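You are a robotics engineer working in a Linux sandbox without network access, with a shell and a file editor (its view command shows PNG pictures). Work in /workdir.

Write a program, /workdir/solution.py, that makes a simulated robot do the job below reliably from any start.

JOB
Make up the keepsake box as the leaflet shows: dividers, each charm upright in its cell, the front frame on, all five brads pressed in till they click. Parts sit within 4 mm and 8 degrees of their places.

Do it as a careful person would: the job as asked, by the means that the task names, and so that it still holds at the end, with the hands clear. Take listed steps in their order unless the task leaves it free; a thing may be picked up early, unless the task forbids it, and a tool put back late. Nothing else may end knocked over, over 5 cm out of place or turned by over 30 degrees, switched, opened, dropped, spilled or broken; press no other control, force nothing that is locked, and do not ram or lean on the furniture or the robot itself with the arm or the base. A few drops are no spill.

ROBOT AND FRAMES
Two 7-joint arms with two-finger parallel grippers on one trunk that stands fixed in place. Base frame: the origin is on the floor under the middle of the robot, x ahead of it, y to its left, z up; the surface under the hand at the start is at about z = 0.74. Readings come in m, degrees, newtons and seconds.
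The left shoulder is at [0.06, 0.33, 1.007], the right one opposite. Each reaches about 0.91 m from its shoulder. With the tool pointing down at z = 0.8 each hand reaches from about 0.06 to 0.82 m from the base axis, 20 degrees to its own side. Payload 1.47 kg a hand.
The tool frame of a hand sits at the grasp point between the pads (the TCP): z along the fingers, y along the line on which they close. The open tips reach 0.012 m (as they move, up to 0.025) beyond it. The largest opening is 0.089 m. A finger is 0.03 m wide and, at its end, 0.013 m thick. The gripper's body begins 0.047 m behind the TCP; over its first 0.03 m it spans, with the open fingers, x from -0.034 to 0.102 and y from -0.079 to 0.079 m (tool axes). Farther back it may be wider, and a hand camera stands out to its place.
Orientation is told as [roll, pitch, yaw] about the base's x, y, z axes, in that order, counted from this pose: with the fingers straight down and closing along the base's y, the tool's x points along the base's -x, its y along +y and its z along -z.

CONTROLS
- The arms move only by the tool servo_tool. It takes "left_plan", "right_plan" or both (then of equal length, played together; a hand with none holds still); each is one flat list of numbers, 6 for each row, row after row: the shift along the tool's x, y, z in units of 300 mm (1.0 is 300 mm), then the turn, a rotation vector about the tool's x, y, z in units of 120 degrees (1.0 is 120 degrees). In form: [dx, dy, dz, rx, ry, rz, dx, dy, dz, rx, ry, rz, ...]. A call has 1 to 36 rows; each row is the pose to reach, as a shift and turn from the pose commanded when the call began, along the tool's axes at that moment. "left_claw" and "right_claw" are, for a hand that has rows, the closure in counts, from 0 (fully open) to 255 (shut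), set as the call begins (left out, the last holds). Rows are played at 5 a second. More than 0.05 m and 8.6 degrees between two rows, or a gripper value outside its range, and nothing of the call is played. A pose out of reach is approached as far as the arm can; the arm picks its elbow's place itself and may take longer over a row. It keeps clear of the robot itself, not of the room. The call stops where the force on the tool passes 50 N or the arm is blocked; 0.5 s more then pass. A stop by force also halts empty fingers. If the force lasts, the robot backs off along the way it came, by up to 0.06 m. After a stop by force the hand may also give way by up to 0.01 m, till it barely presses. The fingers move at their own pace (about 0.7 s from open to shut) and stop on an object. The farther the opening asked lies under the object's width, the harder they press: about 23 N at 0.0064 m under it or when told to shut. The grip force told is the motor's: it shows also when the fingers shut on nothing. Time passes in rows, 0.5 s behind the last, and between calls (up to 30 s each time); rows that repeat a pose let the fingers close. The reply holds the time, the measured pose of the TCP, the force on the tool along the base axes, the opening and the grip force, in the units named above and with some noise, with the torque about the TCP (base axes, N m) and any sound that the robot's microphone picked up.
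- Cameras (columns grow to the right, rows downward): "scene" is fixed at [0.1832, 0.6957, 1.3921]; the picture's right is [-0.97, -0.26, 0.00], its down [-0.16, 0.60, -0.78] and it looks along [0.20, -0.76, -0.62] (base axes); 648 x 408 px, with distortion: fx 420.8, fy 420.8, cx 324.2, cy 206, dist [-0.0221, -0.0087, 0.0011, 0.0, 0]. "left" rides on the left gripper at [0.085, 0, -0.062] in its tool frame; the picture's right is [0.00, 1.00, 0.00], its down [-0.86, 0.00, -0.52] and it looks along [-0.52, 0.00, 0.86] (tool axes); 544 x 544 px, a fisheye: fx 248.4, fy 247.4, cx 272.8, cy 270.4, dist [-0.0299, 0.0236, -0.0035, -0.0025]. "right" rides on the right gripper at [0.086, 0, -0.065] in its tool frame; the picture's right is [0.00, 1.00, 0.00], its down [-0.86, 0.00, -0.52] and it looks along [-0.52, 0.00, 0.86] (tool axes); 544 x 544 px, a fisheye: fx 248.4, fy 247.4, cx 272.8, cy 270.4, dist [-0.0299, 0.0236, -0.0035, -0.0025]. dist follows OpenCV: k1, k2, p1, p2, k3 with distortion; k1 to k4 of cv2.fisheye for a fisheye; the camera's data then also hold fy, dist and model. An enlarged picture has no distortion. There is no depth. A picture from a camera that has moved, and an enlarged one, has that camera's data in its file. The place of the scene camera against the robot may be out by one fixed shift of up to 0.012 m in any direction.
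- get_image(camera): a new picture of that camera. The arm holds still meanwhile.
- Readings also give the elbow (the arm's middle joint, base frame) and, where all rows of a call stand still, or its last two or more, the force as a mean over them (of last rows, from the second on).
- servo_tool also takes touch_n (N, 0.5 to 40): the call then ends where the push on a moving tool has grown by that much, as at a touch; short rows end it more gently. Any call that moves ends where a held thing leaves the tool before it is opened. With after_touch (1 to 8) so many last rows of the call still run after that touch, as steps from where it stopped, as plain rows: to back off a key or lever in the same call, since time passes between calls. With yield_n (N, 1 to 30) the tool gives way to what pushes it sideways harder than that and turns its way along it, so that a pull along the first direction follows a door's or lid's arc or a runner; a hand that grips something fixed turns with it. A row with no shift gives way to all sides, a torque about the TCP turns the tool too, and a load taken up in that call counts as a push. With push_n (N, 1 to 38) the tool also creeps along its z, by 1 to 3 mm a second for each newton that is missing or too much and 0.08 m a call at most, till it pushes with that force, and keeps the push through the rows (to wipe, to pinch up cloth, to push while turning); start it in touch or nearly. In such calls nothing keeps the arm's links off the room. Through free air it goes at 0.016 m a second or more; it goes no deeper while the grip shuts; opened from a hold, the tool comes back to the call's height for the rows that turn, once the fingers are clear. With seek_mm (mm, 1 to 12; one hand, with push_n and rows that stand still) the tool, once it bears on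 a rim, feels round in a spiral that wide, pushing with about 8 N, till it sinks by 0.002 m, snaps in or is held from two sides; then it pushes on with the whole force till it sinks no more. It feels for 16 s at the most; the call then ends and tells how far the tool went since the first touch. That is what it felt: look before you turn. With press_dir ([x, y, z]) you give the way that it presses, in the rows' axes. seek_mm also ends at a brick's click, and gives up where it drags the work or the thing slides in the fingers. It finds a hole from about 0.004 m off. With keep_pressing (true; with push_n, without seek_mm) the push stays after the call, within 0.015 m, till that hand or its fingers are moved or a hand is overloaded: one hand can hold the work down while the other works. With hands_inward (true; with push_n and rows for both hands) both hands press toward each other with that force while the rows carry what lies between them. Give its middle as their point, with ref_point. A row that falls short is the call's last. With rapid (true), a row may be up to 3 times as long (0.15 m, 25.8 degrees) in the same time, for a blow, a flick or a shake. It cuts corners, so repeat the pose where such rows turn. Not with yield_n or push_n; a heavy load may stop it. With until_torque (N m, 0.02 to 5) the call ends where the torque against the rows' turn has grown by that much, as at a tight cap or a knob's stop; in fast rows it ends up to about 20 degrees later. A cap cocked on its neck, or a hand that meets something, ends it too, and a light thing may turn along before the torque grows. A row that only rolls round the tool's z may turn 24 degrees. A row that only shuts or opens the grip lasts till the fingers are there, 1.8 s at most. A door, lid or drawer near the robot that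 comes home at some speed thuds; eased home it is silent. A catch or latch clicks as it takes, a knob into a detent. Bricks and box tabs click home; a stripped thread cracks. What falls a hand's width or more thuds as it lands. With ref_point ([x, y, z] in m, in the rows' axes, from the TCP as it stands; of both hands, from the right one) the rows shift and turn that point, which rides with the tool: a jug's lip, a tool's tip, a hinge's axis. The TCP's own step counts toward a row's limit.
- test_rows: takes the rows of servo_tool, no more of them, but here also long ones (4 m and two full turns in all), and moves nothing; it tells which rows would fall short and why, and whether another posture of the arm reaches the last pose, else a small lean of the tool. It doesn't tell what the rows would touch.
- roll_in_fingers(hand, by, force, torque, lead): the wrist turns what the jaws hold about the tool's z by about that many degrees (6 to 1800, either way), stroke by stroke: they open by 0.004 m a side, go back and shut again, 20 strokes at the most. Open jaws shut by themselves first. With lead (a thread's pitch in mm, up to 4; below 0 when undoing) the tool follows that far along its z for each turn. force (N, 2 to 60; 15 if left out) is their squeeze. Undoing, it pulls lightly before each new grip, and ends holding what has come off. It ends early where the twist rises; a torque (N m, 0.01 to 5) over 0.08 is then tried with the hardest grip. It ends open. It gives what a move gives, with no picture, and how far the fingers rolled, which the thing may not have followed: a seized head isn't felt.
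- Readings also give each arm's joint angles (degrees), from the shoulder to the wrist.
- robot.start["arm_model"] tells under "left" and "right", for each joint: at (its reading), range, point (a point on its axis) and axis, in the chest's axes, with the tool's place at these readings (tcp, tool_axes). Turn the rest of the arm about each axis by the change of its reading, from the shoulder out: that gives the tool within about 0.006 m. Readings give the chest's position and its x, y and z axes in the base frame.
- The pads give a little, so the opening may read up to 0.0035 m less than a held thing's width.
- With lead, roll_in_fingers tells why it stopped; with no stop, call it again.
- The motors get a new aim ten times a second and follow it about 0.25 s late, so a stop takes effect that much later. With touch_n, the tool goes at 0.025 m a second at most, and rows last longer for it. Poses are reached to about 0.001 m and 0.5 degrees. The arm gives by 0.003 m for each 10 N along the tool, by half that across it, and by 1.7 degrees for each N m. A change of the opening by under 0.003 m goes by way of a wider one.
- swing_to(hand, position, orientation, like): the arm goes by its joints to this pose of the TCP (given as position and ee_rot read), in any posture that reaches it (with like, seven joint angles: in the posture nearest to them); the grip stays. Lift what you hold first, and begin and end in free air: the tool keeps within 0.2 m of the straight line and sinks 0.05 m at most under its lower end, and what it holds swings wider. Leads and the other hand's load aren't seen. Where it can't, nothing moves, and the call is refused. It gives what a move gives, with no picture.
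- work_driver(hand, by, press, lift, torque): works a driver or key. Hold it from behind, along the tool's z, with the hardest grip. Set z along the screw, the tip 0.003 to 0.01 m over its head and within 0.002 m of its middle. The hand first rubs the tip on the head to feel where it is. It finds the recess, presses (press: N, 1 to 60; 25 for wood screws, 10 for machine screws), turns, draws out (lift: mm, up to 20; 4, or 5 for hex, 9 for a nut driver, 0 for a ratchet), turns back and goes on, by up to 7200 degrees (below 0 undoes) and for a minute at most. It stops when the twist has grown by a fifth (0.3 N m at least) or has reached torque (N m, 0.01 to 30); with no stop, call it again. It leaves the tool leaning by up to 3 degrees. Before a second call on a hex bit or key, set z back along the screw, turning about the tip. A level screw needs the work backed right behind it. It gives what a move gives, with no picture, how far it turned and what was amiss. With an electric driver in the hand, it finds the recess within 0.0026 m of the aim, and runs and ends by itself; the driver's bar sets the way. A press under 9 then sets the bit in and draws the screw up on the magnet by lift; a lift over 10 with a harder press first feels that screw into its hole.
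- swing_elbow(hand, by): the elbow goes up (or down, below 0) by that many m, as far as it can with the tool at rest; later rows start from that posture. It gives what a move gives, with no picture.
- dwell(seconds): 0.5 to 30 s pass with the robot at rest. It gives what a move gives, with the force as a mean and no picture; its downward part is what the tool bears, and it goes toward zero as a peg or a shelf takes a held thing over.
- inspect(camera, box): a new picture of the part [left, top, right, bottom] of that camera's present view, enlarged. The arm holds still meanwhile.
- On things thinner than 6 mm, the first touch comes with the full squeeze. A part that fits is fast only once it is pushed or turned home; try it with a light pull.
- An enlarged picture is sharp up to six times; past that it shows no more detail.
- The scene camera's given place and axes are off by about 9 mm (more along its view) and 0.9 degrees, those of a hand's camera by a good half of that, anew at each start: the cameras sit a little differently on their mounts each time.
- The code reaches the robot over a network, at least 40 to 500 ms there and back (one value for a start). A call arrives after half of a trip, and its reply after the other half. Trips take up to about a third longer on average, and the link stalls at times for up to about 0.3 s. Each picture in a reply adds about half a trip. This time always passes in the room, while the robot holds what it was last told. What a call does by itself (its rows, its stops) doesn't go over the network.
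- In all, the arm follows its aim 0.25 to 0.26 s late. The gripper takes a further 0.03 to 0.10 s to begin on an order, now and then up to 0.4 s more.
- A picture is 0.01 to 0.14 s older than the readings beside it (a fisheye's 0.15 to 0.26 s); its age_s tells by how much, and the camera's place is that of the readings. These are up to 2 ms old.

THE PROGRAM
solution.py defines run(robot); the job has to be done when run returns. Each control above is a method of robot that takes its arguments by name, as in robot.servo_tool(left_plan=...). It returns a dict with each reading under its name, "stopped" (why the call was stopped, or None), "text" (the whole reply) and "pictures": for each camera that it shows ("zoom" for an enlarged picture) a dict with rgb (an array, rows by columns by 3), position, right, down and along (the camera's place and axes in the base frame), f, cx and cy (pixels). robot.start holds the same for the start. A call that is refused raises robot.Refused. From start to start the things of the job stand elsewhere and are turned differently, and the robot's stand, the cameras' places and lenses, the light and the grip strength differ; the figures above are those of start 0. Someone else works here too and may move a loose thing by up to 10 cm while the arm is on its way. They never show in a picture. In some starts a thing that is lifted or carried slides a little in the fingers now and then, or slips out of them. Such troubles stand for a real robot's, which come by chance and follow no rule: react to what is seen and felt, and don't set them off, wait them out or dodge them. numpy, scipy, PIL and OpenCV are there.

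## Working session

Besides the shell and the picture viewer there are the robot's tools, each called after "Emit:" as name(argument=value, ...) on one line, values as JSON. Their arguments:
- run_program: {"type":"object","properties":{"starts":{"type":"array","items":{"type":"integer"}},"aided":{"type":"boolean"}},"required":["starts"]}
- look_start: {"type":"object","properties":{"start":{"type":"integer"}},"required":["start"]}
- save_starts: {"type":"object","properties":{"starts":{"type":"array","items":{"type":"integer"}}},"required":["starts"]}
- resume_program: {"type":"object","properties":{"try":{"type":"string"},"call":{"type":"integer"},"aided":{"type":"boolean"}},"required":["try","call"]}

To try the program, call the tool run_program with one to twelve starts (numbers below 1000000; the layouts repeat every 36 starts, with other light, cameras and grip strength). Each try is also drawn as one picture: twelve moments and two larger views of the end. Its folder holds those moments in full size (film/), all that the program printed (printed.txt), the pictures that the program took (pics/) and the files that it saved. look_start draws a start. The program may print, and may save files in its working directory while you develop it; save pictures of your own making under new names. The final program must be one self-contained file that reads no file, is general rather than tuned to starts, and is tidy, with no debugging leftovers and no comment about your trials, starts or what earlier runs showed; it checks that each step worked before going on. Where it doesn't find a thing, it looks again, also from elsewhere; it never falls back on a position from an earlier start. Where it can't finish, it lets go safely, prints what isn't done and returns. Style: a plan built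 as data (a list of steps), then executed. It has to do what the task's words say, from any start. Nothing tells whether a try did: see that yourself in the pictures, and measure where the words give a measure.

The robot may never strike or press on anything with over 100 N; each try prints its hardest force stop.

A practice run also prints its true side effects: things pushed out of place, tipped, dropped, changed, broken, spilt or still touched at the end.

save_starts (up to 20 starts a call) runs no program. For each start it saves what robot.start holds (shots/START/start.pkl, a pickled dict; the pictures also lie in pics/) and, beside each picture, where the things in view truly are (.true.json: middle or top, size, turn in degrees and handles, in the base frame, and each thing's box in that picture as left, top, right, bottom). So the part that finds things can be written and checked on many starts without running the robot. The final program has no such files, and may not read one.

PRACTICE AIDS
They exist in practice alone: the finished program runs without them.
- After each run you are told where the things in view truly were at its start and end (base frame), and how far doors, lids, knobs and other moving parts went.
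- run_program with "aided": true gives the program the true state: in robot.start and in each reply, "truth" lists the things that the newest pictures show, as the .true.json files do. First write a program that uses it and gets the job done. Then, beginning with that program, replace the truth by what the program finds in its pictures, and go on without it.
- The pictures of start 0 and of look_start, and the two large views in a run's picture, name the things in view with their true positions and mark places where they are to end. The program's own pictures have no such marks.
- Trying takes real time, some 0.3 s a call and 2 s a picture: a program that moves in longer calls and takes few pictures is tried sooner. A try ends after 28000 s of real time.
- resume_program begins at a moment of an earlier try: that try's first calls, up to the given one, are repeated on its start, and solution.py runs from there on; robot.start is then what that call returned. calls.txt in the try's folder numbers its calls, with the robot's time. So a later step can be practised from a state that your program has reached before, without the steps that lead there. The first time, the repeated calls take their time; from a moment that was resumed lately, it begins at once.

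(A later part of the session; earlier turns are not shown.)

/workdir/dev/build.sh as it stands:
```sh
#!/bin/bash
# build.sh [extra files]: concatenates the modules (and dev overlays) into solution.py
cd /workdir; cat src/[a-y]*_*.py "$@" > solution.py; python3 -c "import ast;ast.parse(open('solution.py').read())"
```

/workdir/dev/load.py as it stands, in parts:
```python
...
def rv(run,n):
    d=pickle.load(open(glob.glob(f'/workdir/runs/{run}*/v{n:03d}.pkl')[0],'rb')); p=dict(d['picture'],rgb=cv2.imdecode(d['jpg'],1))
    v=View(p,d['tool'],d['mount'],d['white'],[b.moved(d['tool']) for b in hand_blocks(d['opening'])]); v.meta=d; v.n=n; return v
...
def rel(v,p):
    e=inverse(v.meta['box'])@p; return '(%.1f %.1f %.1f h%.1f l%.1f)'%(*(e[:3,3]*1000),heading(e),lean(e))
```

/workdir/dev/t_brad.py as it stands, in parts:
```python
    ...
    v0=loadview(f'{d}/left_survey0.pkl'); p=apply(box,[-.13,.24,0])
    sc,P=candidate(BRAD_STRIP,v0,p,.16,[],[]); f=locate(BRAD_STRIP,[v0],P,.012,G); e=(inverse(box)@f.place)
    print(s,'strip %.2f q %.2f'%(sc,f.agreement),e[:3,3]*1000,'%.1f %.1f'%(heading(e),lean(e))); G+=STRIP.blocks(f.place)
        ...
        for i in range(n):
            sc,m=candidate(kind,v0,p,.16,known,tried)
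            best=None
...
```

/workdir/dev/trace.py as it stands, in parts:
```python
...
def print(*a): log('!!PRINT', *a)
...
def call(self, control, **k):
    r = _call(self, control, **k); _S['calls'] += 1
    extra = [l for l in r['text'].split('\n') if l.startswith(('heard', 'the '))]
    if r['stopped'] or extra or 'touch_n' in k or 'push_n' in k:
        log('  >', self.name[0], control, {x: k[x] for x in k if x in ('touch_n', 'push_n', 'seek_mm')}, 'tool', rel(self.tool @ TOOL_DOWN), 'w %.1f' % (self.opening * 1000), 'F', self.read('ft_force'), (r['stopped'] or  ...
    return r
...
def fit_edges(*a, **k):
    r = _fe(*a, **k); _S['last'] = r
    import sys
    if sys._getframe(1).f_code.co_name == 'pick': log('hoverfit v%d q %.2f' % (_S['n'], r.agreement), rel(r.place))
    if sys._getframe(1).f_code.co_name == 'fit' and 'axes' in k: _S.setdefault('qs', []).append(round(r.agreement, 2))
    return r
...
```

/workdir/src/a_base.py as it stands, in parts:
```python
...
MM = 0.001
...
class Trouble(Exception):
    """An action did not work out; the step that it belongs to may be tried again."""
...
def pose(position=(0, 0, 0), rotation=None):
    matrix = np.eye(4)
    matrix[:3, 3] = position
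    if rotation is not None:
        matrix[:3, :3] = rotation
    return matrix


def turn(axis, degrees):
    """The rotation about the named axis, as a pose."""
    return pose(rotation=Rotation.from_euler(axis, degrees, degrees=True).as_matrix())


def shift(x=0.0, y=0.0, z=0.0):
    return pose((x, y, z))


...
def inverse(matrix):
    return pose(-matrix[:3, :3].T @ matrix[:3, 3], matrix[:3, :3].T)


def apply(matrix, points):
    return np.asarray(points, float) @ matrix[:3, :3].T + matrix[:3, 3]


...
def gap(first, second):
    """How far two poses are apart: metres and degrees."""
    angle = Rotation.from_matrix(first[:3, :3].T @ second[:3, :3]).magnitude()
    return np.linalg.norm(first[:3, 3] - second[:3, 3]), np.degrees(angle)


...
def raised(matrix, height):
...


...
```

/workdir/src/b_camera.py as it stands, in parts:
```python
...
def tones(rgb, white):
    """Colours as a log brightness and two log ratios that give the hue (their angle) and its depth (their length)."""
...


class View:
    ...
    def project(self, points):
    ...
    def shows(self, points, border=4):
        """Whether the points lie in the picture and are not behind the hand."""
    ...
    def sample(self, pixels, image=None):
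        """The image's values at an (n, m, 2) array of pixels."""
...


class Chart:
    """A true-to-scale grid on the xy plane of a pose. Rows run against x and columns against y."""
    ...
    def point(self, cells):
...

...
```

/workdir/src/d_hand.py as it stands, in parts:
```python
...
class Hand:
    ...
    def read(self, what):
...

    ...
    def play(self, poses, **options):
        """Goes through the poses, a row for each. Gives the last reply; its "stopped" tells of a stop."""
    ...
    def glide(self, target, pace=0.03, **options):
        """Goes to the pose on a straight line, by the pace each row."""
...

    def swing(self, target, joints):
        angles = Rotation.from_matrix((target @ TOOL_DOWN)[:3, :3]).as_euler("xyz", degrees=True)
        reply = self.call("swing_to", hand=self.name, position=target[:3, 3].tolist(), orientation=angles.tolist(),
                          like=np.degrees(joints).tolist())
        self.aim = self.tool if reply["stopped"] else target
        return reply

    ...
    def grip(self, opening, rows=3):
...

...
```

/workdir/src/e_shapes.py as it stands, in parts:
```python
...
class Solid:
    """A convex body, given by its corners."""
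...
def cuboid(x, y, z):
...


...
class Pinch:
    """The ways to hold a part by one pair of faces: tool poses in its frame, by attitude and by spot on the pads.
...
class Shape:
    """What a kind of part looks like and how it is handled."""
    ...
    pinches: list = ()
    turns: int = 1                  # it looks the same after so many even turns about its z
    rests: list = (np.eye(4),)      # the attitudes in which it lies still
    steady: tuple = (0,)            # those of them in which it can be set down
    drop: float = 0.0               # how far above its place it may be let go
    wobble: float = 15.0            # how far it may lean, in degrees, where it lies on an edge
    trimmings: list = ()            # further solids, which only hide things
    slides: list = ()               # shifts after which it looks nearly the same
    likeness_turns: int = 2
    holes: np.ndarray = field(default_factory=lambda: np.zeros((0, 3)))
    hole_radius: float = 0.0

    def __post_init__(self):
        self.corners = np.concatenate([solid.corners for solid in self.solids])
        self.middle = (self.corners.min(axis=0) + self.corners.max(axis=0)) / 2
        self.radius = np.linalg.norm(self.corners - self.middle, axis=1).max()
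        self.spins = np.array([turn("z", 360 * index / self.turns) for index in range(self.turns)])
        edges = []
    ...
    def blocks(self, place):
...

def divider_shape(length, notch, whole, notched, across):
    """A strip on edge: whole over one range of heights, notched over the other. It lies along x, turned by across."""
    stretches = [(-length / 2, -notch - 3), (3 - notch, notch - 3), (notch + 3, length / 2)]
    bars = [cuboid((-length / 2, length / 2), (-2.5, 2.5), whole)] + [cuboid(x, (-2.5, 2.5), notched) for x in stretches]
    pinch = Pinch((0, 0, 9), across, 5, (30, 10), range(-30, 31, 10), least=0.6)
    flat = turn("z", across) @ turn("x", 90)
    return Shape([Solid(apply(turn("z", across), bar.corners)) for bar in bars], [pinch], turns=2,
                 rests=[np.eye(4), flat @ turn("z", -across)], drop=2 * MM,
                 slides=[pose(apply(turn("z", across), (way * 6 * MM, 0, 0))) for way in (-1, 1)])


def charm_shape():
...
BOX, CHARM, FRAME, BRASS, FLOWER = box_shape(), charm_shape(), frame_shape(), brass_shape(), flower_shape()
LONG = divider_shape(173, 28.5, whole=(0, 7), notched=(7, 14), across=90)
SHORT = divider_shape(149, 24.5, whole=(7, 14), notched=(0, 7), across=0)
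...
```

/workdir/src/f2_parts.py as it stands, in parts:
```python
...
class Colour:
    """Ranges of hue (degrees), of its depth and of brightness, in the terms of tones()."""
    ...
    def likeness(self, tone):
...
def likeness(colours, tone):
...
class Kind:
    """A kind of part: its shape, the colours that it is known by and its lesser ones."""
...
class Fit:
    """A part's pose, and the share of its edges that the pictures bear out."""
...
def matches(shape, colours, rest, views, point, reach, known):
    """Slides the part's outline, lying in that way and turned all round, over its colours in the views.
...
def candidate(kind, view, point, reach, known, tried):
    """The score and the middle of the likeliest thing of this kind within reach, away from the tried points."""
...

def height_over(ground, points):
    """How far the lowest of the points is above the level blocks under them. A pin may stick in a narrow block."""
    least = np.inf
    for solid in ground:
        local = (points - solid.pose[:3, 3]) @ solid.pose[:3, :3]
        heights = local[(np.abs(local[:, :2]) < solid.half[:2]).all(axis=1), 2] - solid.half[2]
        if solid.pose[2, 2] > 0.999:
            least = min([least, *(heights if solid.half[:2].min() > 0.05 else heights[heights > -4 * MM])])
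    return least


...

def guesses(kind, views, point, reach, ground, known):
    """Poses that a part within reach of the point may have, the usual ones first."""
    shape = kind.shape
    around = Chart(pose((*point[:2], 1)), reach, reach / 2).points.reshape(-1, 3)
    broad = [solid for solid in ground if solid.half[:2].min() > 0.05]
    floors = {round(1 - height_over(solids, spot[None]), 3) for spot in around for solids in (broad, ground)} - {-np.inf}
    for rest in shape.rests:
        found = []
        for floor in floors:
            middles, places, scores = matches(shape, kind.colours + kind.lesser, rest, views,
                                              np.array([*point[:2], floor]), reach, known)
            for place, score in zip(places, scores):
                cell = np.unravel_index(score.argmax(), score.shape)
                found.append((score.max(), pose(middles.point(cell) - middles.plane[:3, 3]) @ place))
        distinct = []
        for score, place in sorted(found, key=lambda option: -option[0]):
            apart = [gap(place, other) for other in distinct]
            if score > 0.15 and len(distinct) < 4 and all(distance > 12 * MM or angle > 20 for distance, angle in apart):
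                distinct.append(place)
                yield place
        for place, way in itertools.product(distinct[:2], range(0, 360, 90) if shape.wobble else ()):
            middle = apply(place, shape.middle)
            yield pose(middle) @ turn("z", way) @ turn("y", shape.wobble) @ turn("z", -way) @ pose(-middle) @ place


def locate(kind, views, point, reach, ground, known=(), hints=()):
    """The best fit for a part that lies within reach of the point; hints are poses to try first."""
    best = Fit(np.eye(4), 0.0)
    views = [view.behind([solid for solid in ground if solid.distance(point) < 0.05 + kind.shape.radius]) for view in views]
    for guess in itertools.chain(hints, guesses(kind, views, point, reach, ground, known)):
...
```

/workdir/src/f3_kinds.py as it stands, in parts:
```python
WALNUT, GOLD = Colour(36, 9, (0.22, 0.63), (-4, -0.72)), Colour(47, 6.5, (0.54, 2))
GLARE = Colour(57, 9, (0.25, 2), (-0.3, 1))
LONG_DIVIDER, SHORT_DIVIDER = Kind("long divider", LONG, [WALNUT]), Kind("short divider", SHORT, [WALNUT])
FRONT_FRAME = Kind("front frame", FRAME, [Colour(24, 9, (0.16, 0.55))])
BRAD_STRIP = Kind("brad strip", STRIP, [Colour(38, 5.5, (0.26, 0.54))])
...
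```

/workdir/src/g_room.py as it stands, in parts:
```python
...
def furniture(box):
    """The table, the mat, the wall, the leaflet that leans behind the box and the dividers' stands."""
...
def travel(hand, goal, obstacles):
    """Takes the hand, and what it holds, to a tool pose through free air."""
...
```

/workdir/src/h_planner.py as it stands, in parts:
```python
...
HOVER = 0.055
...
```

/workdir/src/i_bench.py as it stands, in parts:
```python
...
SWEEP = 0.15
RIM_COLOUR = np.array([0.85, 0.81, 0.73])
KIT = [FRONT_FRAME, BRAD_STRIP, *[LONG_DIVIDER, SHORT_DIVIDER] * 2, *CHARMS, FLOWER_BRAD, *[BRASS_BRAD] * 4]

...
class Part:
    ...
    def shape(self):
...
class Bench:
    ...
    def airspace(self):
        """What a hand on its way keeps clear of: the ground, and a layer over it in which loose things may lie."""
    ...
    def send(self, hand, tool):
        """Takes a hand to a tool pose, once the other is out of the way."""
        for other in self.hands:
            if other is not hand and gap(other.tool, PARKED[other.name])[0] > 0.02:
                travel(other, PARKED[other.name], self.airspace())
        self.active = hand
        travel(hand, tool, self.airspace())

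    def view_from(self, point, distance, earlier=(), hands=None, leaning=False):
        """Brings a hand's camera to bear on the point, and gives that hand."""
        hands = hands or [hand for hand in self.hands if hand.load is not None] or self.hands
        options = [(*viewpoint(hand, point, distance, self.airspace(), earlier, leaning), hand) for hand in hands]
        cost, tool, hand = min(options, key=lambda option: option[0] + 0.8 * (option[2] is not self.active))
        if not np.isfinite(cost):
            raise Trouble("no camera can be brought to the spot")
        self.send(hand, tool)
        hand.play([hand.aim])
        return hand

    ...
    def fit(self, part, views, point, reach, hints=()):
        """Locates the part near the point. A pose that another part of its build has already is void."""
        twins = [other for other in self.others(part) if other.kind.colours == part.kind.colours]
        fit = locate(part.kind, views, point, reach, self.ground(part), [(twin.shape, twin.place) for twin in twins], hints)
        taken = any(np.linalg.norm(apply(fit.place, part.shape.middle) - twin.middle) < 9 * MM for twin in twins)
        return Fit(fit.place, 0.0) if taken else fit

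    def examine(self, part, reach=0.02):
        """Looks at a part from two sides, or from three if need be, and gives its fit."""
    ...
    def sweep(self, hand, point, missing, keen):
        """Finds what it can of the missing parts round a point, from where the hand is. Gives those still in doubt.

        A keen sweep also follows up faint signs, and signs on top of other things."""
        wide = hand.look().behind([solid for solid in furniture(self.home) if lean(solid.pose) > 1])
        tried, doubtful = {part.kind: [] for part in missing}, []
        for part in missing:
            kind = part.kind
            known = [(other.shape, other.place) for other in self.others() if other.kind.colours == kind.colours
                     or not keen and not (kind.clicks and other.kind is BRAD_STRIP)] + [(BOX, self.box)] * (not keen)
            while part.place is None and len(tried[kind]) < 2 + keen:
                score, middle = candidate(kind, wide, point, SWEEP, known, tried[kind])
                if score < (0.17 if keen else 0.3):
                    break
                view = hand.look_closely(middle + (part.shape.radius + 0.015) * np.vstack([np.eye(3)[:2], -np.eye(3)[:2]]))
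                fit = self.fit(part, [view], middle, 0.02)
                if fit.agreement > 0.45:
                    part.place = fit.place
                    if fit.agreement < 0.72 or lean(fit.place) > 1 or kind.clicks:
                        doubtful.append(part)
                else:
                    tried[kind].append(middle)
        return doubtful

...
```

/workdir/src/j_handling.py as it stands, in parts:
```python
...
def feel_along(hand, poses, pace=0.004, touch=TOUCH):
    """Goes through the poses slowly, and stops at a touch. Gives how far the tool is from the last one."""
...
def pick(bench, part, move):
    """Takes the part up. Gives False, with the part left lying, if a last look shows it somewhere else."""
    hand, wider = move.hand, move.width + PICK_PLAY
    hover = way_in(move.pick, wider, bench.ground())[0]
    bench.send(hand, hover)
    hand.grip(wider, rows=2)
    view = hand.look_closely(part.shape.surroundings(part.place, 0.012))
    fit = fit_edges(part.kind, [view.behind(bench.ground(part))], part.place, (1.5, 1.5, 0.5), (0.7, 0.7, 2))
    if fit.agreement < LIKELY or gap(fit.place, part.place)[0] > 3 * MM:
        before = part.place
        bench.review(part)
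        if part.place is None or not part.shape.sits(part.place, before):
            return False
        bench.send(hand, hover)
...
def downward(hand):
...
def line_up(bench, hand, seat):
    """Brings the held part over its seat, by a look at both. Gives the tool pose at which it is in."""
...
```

View /workdir/view/a.png

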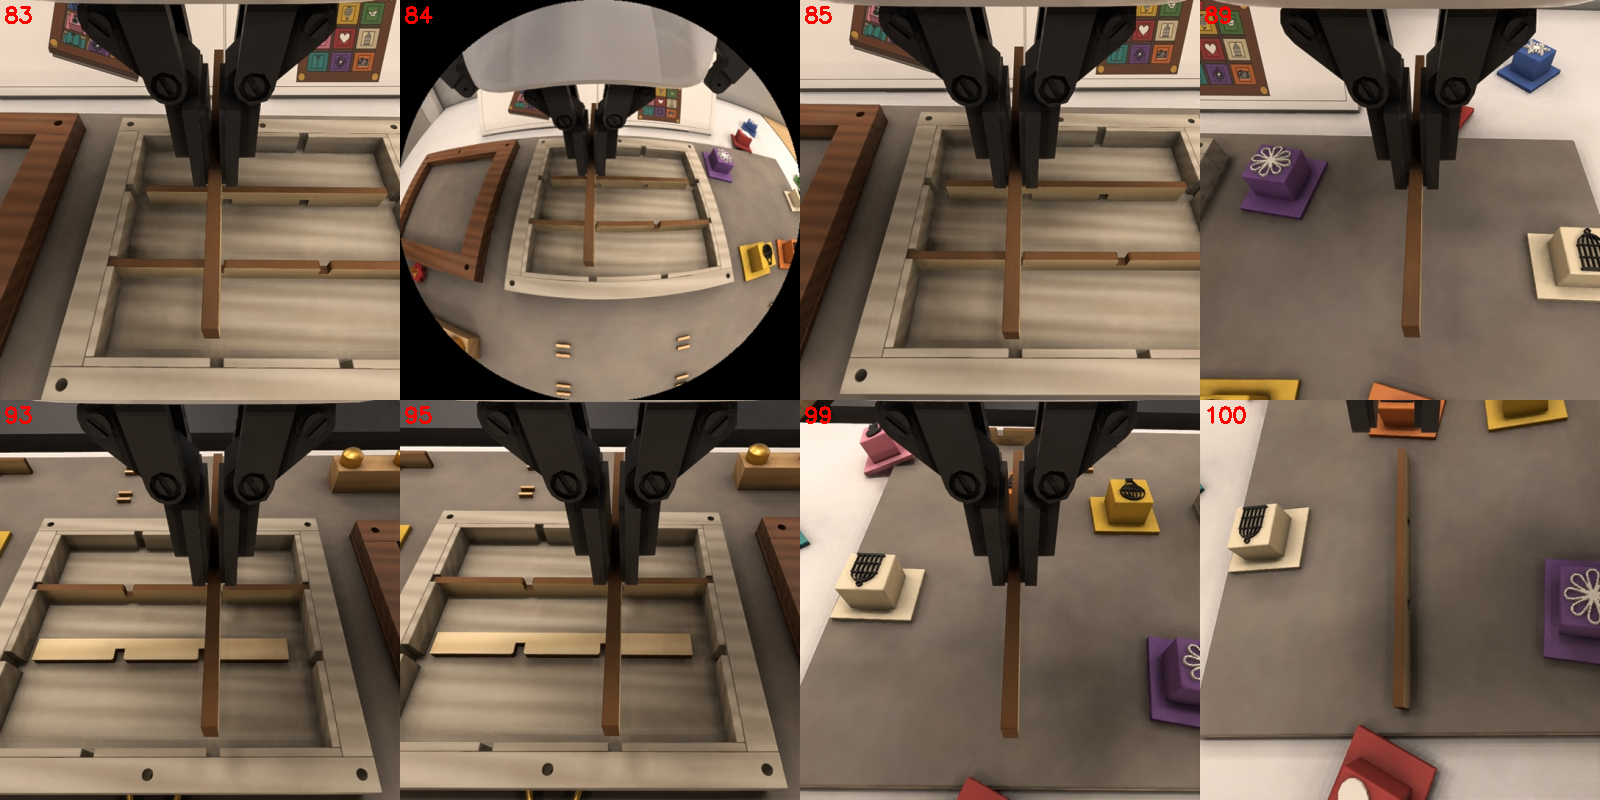

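```bash
cd /workdir; cat > /tmp/c.py <<'E'
exec(open('/workdir/dev/load.py').read())
def at(n,pts,name):
    v=rv('014',n); im=v.rgb[::-1,::-1]; t=[]
    for x,y in pts:
        x,y=int(x*544/400),int(y*544/400); t.append(tones(im[y-1:y+2,x-1:x+2].reshape(-1,3).mean(0),v.white))
    t=np.array(t); print(name,'hue',np.degrees(np.arctan2(t[:,2],t[:,1])).round(0),'depth',np.hypot(t[:,1],t[:,2]).round(2),'light',t[:,0].round(2))
at(93,[(60,250),(90,250),(160,249),(250,249),(280,249)],'flat')
at(81,[(216,70),(216,150),(214,250),(213,290)],'tilted')
at(81,[(206,70),(204,150),(202,250)],'edge')
at(93,[(60,197),(90,197),(160,196),(280,196)],'side')
at(93,[(100,290),(160,290),(280,290),(100,225),(280,225),(100,360),(300,165)],'boxfloor')
at(93,[(370,70),(380,80),(340,62)],'strip')
E
python3 /tmp/c.py
```

```text
flat hue [43. 44. 44. 44. 43.] depth [0.25 0.25 0.27 0.27 0.27] light [-0.1  -0.16 -0.35 -0.5  -0.64]
tilted hue [42. 41. 43. 43.] depth [0.32 0.35 0.34 0.34] light [-0.57 -0.63 -0.48 -0.46]
edge hue [34. 35. 35.] depth [0.46 0.51 0.5 ] light [-1.16 -1.21 -1.03]
side hue [42. 42. 42. 42.] depth [0.41 0.41 0.41 0.38] light [-1.21 -1.07 -1.01 -1.16]
boxfloor hue [42. 41. 43. 45. 40. 44. 40.] depth [0.12 0.14 0.14 0.1  0.16 0.1  0.14] light [-0.34 -0.59 -0.83 -0.19 -0.86 -0.23 -0.64]
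strip hue [40. 38. 40.] depth [0.33 0.52 0.66] light [-0.39 -1.31 -0.97]
```

```bash
cd /workdir; cat > dev/ed.py <<'E'
def sub(f,a,b):
    f='/workdir/src/'+f if '/' not in f else f
    s=open(f).read(); assert s.count(a)==1,(f,a,s.count(a)); open(f,'w').write(s.replace(a,b))
def redef(f,name,new):
    """replaces a top-level def or a method by name"""
    import re
    f='/workdir/src/'+f if '/' not in f else f
    s=open(f).read(); m=list(re.finditer(r'^( *)(def|class) %s\b'%name,s,re.M)); assert len(m)==1,(f,name,len(m)); m=m[0]
    ind=len(m.group(1)); lines=s[m.start():].split('\n'); n=1
    while n<len(lines) and (not lines[n].strip() or len(lines[n])-len(lines[n].lstrip())>ind): n+=1
    while not lines[n-1].strip(): n-=1
    open(f,'w').write(s[:m.start()]+'\n'.join([new.rstrip('\n')]+lines[n:]) if new else s[:m.start()]+'\n'.join(lines[n:]).lstrip('\n'))
E
python3 - <<'E'
exec(open('/workdir/dev/ed.py').read())
sub('f3_kinds.py','''WALNUT, GOLD = Colour(36, 9, (0.22, 0.63), (-4, -0.72)), Colour(47, 6.5, (0.54, 2))
GLARE = Colour(57, 9, (0.25, 2), (-0.3, 1))
LONG_DIVIDER, SHORT_DIVIDER = Kind("long divider", LONG, [WALNUT]), Kind("short divider", SHORT, [WALNUT])
''','''PLYWOOD = [Colour(36, 9, (0.22, 0.63), (-4, -0.72)), Colour(43, 6, (0.205, 0.48))]
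GOLD, GLARE = Colour(47, 6.5, (0.54, 2)), Colour(57, 9, (0.25, 2), (-0.3, 1))
LONG_DIVIDER, SHORT_DIVIDER = Kind("long divider", LONG, PLYWOOD), Kind("short divider", SHORT, PLYWOOD)
''')
sub('e_shapes.py','''    likeness_turns: int = 2
''','''    ends: list = ()                 # pairs of points, one just inside an end and one just beyond it
    likeness_turns: int = 2
''')
redef('e_shapes.py','divider_shape','''def divider_shape(length, notch, whole, notched, across):
    """A strip on edge: whole over one range of heights, notched over the other. It lies along x, turned by across."""
    stretches = [(-length / 2, -notch - 3), (3 - notch, notch - 3), (notch + 3, length / 2)]
    bars = [cuboid((-length / 2, length / 2), (-2.5, 2.5), whole)] + [cuboid(x, (-2.5, 2.5), notched) for x in stretches]
    spin = turn("z", across)
    pinch = Pinch((0, 0, 9), across, 5, (30, 10), range(-30, 31, 10), least=0.6)
    return Shape([Solid(apply(spin, bar.corners)) for bar in bars], [pinch], turns=2, drop=2 * MM,
                 rests=[spin @ turn("x", roll) @ inverse(spin) for roll in (0, 90, 45, 135, 180)],
                 slides=[pose(apply(spin, (way * 6 * MM, 0, 0))) for way in (-1, 1)],
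                 ends=[apply(spin, [(way * (length / 2 + beyond), 0, 7) for beyond in (-4, 9)]) * MM for way in (-1, 1)])
''')
sub('f2_parts.py','''def height_over(''','''def ends_amiss(kind, views, place):
    """Whether a long part's colour stops short of one of its ends, or goes on beyond it, in all views of that end."""
    for end in kind.shape.ends:
        points = apply(place, end)
        likes = [likeness(kind.colours, tones(view.sample(view.project(points)[None])[0], view.white))
                 for view in views if view.shows(points).all()]
        if likes and all(inside < 0.2 or beyond > 0.7 for inside, beyond in likes):
            return True
    return False


def height_over(''')
sub('f2_parts.py','''        return Fit(fit.place, 0.0)
    return right_way''','''        return Fit(fit.place, 0.0)
    fit.agreement -= 0.45 * ends_amiss(kind, views, fit.place)
    return right_way''')
redef('f2_parts.py','candidate','''def candidate(kind, rests, view, point, reach, known, tried):
    """The score and the middle of the likeliest thing of this kind within reach, away from the tried points."""
    best = (0.0, point)
    for rest in rests:
        middles, _, scores = matches(kind.shape, kind.colours, rest, [view], point, reach, known)
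        scores = scores.max(axis=0)
        for spot in tried:
            scores *= np.linalg.norm((middles.points - spot)[..., :2], axis=-1) > 0.015 + kind.shape.radius / 8
        if scores.max() > best[0]:
            best = (scores.max(), middles.point(np.unravel_index(scores.argmax(), scores.shape)))
    return best
''')
sub('i_bench.py','''                score, middle = candidate(kind, wide, point, SWEEP, known, tried[kind])
''','''                score, middle = candidate(kind, rests, wide, point, SWEEP, known, tried[kind])
''')
sub('i_bench.py','''            while part.place is None and len''','''            rests = part.shape.rests if keen or part.last_seen is not None else part.shape.rests[:1]
            while part.place is None and len''')
sub('i_bench.py',"len(tried[kind]) < 2 + keen","len(tried[kind]) < 3 + keen")
sub('i_bench.py','''        travel(hand, tool, self.airspace())

''','''        travel(hand, tool, self.airspace())
        hand.settle()

''')
sub('i_bench.py','''        hand.play([hand.aim])
''','')
sub('d_hand.py','''    def swing(''','''    def settle(self):
        """Lets the hand come to rest in free air, where the pose that it reads is the one commanded."""
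        self.play([self.aim])
        distance, angle = gap(self.aim, self.tool)
        if distance > 1.2 * MM or angle > 0.7:
            self.aim = self.tool

    def swing(''')
s=open('/workdir/src/j_handling.py').read().replace("        hand.play([hand.aim])\n","").replace("    hand.play([hand.aim])\n","").replace("hand.grip(wider, rows=2)","hand.grip(wider, rows=1)"); open('/workdir/src/j_handling.py','w').write(s)
redef('j_handling.py','insert','''def wiggle(hand):
    """Rubs the held part round in small circles, lightly pressed down, so that it drops into a place it nearly fits."""
    middle = pose(apply(hand.aim @ hand.load.held, hand.load.part.shape.middle))
    rows = [middle @ shift(*(0.6 + row / 18) * MM * np.array([np.cos(row), np.sin(row)])) @ turn("z", 0.7 * np.sin(0.7 * row))
            @ inverse(middle) @ hand.aim for row in range(18)]
    hand.play(rows + [hand.aim], push_n=3, press_dir=downward(hand))


def seek(hand):
    hand.play([hand.aim] * 5, push_n=8, seek_mm=2.5, press_dir=downward(hand))


def insert(bench, hand, seat):
    """Lowers the held part into its seat, feeling for the way in if it comes to bear too high."""
    for _ in range(3):
        tool = line_up(bench, hand, seat)
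        hand.glide(raised(tool, HOVER - 0.01))
        feel_along(hand, [raised(tool, 0.025)], pace=0.005)
        for remedy in (None, None, wiggle, seek):
            if remedy:
                remedy(hand)
            feel_along(hand, [raised(hand.aim, min(0, tool[2, 3] - hand.aim[2, 3]))], pace=0.002)
            if hand.tool[2, 3] < tool[2, 3] + 2 * MM:
                return
        hand.glide(raised(tool, HOVER), 0.01)
    raise Trouble(f"the {hand.load.part.kind.name} does not go into its place")
''')
sub('/workdir/dev/trace.py',"append(round(r.agreement, 2))","append(float(round(r.agreement, 2)))")
sub('/workdir/dev/trace.py',"(r['stopped'] or '')[:110]","(r['stopped'] or '').replace('the force on the tool changed by as much as was asked','TOUCH').split(';')[0][11:90]")
E
cat > /tmp/t.py <<'E'
exec(open('/workdir/dev/load.py').read())
for ns,pt in (([30],(-139,0)),([33,34],(-139,0)),([31],(-181,0)),([38],(-139,-235)),([39],(-181,-235)),([43,44],(-181,-235)),([81],(-187,0)),([93],(20,0)),([74,75],(-25,0))):
    vs=[rv('014',n) for n in ns]; box=vs[0].meta['box']; G=furniture(box)+BOX.blocks(box)
    for k in (LONG_DIVIDER,SHORT_DIVIDER):
        t0=time.time(); f=locate(k,vs,apply(box,[pt[0]*MM,pt[1]*MM,0]),.02,G); print(ns,k.name,'%.2f'%f.agreement,rel(vs[0],f.place),'%.1fs'%(time.time()-t0))
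E
python3 /tmp/t.py
```

```text
[30] long divider 0.25 (-140.1 7.0 12.1 h-65.0 l177.4) 9.7s
[30] short divider 0.90 (-139.3 -0.2 -0.0 h90.0 l0.0) 0.6s
[33, 34] long divider 0.24 (-138.9 -3.8 14.0 h-71.4 l180.0) 16.4s
[33, 34] short divider 0.88 (-138.9 -0.0 0.0 h90.0 l0.0) 1.8s
[31] long divider 0.25 (-181.6 12.5 -0.5 h0.4 l0.6) 7.8s
[31] short divider 0.93 (-181.3 -0.3 -0.0 h90.0 l0.0) 0.6s
[38] long divider 0.91 (-138.5 -235.0 -0.0 h0.0 l0.0) 0.7s
[38] short divider 0.87 (-138.5 -246.8 0.0 h90.0 l0.0) 0.9s
[39] long divider 0.92 (-180.6 -234.9 -0.7 h0.1 l0.0) 0.8s
[39] short divider 0.91 (-180.5 -247.7 -1.1 h90.1 l0.0) 0.8s
[43, 44] long divider 0.93 (-180.4 -235.3 -0.0 h0.0 l0.0) 1.7s
[43, 44] short divider 0.88 (-180.4 -223.3 -0.0 h90.0 l0.0) 1.7s
[81] long divider 0.65 (-176.9 -28.6 2.5 h-180.0 l90.0) 9.2s
[81] short divider 0.95 (-178.7 1.7 0.8 h89.6 l46.5) 1.2s
[93] long divider 0.60 (12.1 4.5 12.5 h0.1 l62.4) 11.1s
[93] short divider 0.64 (20.5 -2.4 10.0 h-89.4 l111.9) 10.8s
[74, 75] long divider 0.88 (-26.3 -0.4 4.9 h0.0 l0.4) 1.5s
[74, 75] short divider 0.38 (-26.2 8.8 4.9 h90.0 l0.0) 15.4s
```

```bash
cd /workdir; cat > /tmp/t.py <<'E'
exec(open('/workdir/dev/load.py').read())
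for ns,pt in (([38],(-139,-235)),([39],(-181,-235)),([43,44],(-181,-235)),([30],(-139,0))):
    vs=[rv('014',n) for n in ns]; box=vs[0].meta['box']; G=furniture(box)+BOX.blocks(box); k=SHORT_DIVIDER
    f=locate(k,vs,apply(box,[pt[0]*MM,pt[1]*MM,0]),.02,G)
    for v in vs:
      for end in k.shape.ends:
        P=apply(f.place,end); t=tones(v.sample(v.project(P)[None])[0],v.white); print(v.n,v.shows(P),likeness(k.colours,t),np.degrees(np.arctan2(t[:,2],t[:,1])).round(0),np.hypot(t[:,1],t[:,2]).round(2),t[:,0])
E
python3 /tmp/t.py
```

```text
38 [ True  True] [1. 0.] [33. 31.] [0.48 0.1 ] [-0.9178 -0.7126]
38 [ True  True] [1. 1.] [34. 33.] [0.49 0.48] [-1.0929 -1.0824]
39 [ True  True] [0.6153 0.    ] [34. 33.] [0.47 0.09] [-0.7546 -0.4707]
39 [ True  True] [0.6153 0.598 ] [34. 33.] [0.47 0.46] [-0.7546 -0.7494]
43 [ True  True] [1. 1.] [38. 37.] [0.44 0.41] [-1.1679 -1.1201]
43 [ True  True] [1. 0.] [36. 41.] [0.37 0.1 ] [-1.0535 -0.9219]
44 [ True  True] [1. 1.] [34. 32.] [0.52 0.48] [-1.1208 -1.0217]
44 [ True  True] [1. 0.] [34. 46.] [0.48 0.1 ] [-1.0777 -0.7626]
30 [ True  True] [1. 0.] [38. 38.] [0.44 0.09] [-0.9792 -0.5338]
30 [ True  True] [1. 0.] [35. 41.] [0.45 0.09] [-1.122  -0.5614]
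```

```bash
cd /workdir; python3 - <<'E'
exec(open('/workdir/dev/ed.py').read())
redef('f2_parts.py','ends_amiss','''def ends_amiss(kind, views, place):
    """Whether a long part's colour stops short of one of its ends, or goes on beyond it, in all views of that spot."""
    for point, inside in kind.shape.ends:
        point = apply(place, [point])
        coloured = [likeness(kind.colours, tones(view.sample(view.project(point)[None]), view.white)).item() > 0.35
                    for view in views if view.shows(point).all()]
        if coloured and inside not in coloured:
            return True
    return False
''')
sub('e_shapes.py','''ends=[apply(spin, [(way * (length / 2 + beyond), 0, 7) for beyond in (-4, 9)]) * MM for way in (-1, 1)])''','''ends=[(apply(spin, (way * (length / 2 + beyond), 0, 7)) * MM, beyond < 0)
                       for way in (-1, 1) for beyond in (-4, 9)])''')
sub('e_shapes.py',"# pairs of points, one just inside an end and one just beyond it","# points near its ends, each with whether it lies inside")
sub('f3_kinds.py',"(-4, -0.72)","(-4, -0.5)")
sub('i_bench.py',"*[LONG_DIVIDER, SHORT_DIVIDER] * 2,","*[LONG_DIVIDER] * 2, *[SHORT_DIVIDER] * 2,")
redef('f2_parts.py','guesses','''def guesses(kind, views, point, reach, ground, known):
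    """Poses that a part within reach of the point may have: the best upright one, then the others by their score."""
    shape = kind.shape
    around = Chart(pose((*point[:2], 1)), reach, reach / 2).points.reshape(-1, 3)
    broad = [solid for solid in ground if solid.half[:2].min() > 0.05]
    floors = {round(1 - height_over(solids, spot[None]), 3) for spot in around for solids in (broad, ground)} - {-np.inf}
    scored = []
    for rest in shape.rests:
        found = []
        for floor in floors:
            middles, places, scores = matches(shape, kind.colours + kind.lesser, rest, views,
                                              np.array([*point[:2], floor]), reach, known)
            for place, score in zip(places, scores):
                cell = np.unravel_index(score.argmax(), score.shape)
                found.append((score.max(), pose(middles.point(cell) - middles.plane[:3, 3]) @ place))
        distinct = []
        for score, place in sorted(found, key=lambda option: -option[0]):
            apart = [gap(place, other) for _, other in distinct]
            if score > 0.15 and len(distinct) < 4 and all(distance > 7 * MM or angle > 20 for distance, angle in apart):
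                distinct.append((score, place))
        if rest is shape.rests[0]:
            yield from (place for _, place in distinct[:1])
        scored += [(score - 0.03 * rank, place) for rank, (score, place) in enumerate(distinct)]
    ranked = [place for _, place in sorted(scored, key=lambda option: -option[0])]
    yield from ranked[:8]
    for place, way in itertools.product(ranked[:2], range(0, 360, 90) if shape.wobble else ()):
        middle = apply(place, shape.middle)
        yield pose(middle) @ turn("z", way) @ turn("y", shape.wobble) @ turn("z", -way) @ pose(-middle) @ place
''')
E
cat > /tmp/t.py <<'E'
exec(open('/workdir/dev/load.py').read())
for ns,pt in (([30],(-139,0)),([38],(-139,-235)),([39],(-181,-235)),([43,44],(-181,-235)),([81],(-187,0)),([93],(20,0)),([74,75],(-25,0))):
    vs=[rv('014',n) for n in ns]; box=vs[0].meta['box']; G=furniture(box)+BOX.blocks(box)
    for k in (LONG_DIVIDER,SHORT_DIVIDER):
        t0=time.time(); f=locate(k,vs,apply(box,[pt[0]*MM,pt[1]*MM,0]),.02,G); print(ns,k.name,'%.2f'%f.agreement,rel(vs[0],f.place),'%.1fs'%(time.time()-t0))
E
sed -i 's/candidate(kind,v0/candidate(kind,kind.shape.rests,v0/; s/candidate(BRAD_STRIP,v0/candidate(BRAD_STRIP,STRIP.rests,v0/' dev/t_brad.py
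(python3 dev/t_brad.py 2 | grep -v strip > /tmp/c.txt 2>&1 &); python3 /tmp/t.py; python3 dev/t_charm.py 1 3 | head -8; sleep 20; cat /tmp/c.txt; dev/build.sh dev/trace.py
```

```text
[30] long divider 0.29 (-139.0 -3.2 14.2 h4.0 l159.4) 5.6s
[30] short divider 0.90 (-139.3 -0.2 -0.0 h90.0 l0.0) 0.8s
[38] long divider 0.91 (-138.5 -235.0 -0.0 h0.0 l0.0) 0.7s
[38] short divider 0.42 (-138.5 -246.8 0.0 h90.0 l0.0) 7.1s
[39] long divider 0.92 (-180.5 -235.2 -0.9 h0.1 l0.0) 0.6s
[39] short divider 0.48 (-180.3 -223.1 1.4 h90.0 l1.7) 4.0s
[43, 44] long divider 0.93 (-180.4 -235.3 -0.0 h0.0 l0.0) 1.3s
[43, 44] short divider 0.43 (-180.4 -223.3 -0.0 h90.0 l0.0) 9.8s
[81] long divider 0.24 (-188.5 -5.5 18.1 h0.0 l135.0) 4.5s
[81] short divider 0.81 (-187.9 1.2 -1.3 h90.1 l0.0) 1.0s
[93] long divider 0.51 (22.2 -14.8 7.5 h-179.9 l90.0) 5.4s
[93] short divider 0.63 (17.3 -3.9 3.4 h90.5 l11.8) 5.3s
[74, 75] long divider 0.88 (-26.3 -0.3 4.9 h0.0 l0.4) 1.7s
[74, 75] short divider 0.39 (-26.2 -10.3 5.1 h90.0 l0.0) 9.3s
45 median [-0.0083  0.0555  0.0278 -0.131   0.0052  0.8991  0.      0.9717  0.7052  0.5901  4.    ] 
std [0.2708 0.3111 0.0432 0.3184 0.1953 0.0545 0.     0.0456 0.2028 0.1688 2.6363] q pct [0.7399 0.8224 0.8983] 0.83s each
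tilted 5 [-0.0479 -0.0498  0.1728  0.1611 -0.0367  0.8863 12.      0.954   0.5056  0.5177  3.    ] [0.3693 0.3493 0.7255 0.2222 0.528  0.0438 2.2271 0.0327 0.161  0.1729 2.0976]
blue snowflake min icon 0.82, min margin 0.00, other 0.61, q 0.79
yellow balloon min icon 0.97, min margin 0.20, other 0.85, q 0.80
green bird min icon 0.95, min margin 0.45, other 0.62, q 0.86
pink cat min icon 0.97, min margin 0.29, other 0.83, q 0.87
red heart min icon 0.94, min margin 0.60, other 0.61, q 0.82
   brass brad 0.77 q 0.89 [-157.9  194.1   22.5] lean 6 0.2s
   brass brad 0.73 q 0.74 [-107.8  158.2   10.2] lean 180 3.3s
   brass brad 0.47 q 0.75 [-146.2  365.6    2.3] lean 90 3.3s
   flower brad 0.67 q 0.92 [-157.3  241.2   20.7] lean 0 0.7s
   flower brad 0.66 q 0.83 [-156.9  240.8   21.3] lean 4 3.4s
   brass brad 0.73 q 0.88 [-174.3  188.8   20.3] lean 7 0.4s
   unseen 0.69 [0.4829 0.0903 0.7578]
   brass brad 0.70 q 0.84 [-171.   328.5   22. ] lean 0 0.3s
   unseen 0.25 [0.5347 0.3146 0.7563]
   brass brad 0.79 q 0.88 [-157.8  194.2   22.5] lean 6 0.3s
   brass brad 0.70 q 0.87 [-158.9  350.1   21.6] lean 7 0.3s
   brass brad 0.76 q 0.92 [-156.6  194.3   22.2] lean 7 0.2s
   unseen 0.60 [0.5133 0.1368 0.7578]
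   flower brad 0.66 q 0.81 [-157.2  241.2   21.6] lean 5 3.6s
   brass brad 0.42 q 0.75 [-142.   369.4   -0.2] lean 105 4.1s
   flower brad 0.62 q 0.75 [-121.   246.    12.6] lean 90 5.5s
   brass brad 0.82 q 0.79 [-143.5  289.    22. ] lean 8 3.4s
   brass brad 0.62 q 0.67 [-110.1  149.9   10.2] lean 180 2.4s
8 [-0.1421  0.1656 -0.2911  0.7981  0.6007  2.2378  1.    ] [0.1229 0.1398 0.1833 0.0177 0.0702 2.1418 0.    ] [-0.4134 -0.0122 -0.6338  0.765   0.5056  0.4688  1.    ]
39 [-0.0817  0.1833 -0.2947  0.8919  0.7931  0.4178  4.    ] [0.177  0.1766 0.27   0.0409 0.0408 0.6252 0.    ] [-0.515  -0.1908 -0.6949  0.7966  0.7114  0.2144  4.    ]
```

```bash
cd /workdir; python3 - <<'E'
exec(open('/workdir/dev/ed.py').read())
sub('f2_parts.py',"0.45 * ends_amiss","0.6 * ends_amiss")
sub('i_bench.py',"or kind.clicks:\n                        doubtful","or kind.clicks or part.last_seen is not None:\n                        doubtful")
E
dev/build.sh dev/trace.py; df -h /workdir | tail -1; du -sh runs/014_start0
```

```text
/dev/vda        252G  2.7G   79G   4% /
87M	runs/014_start0
```

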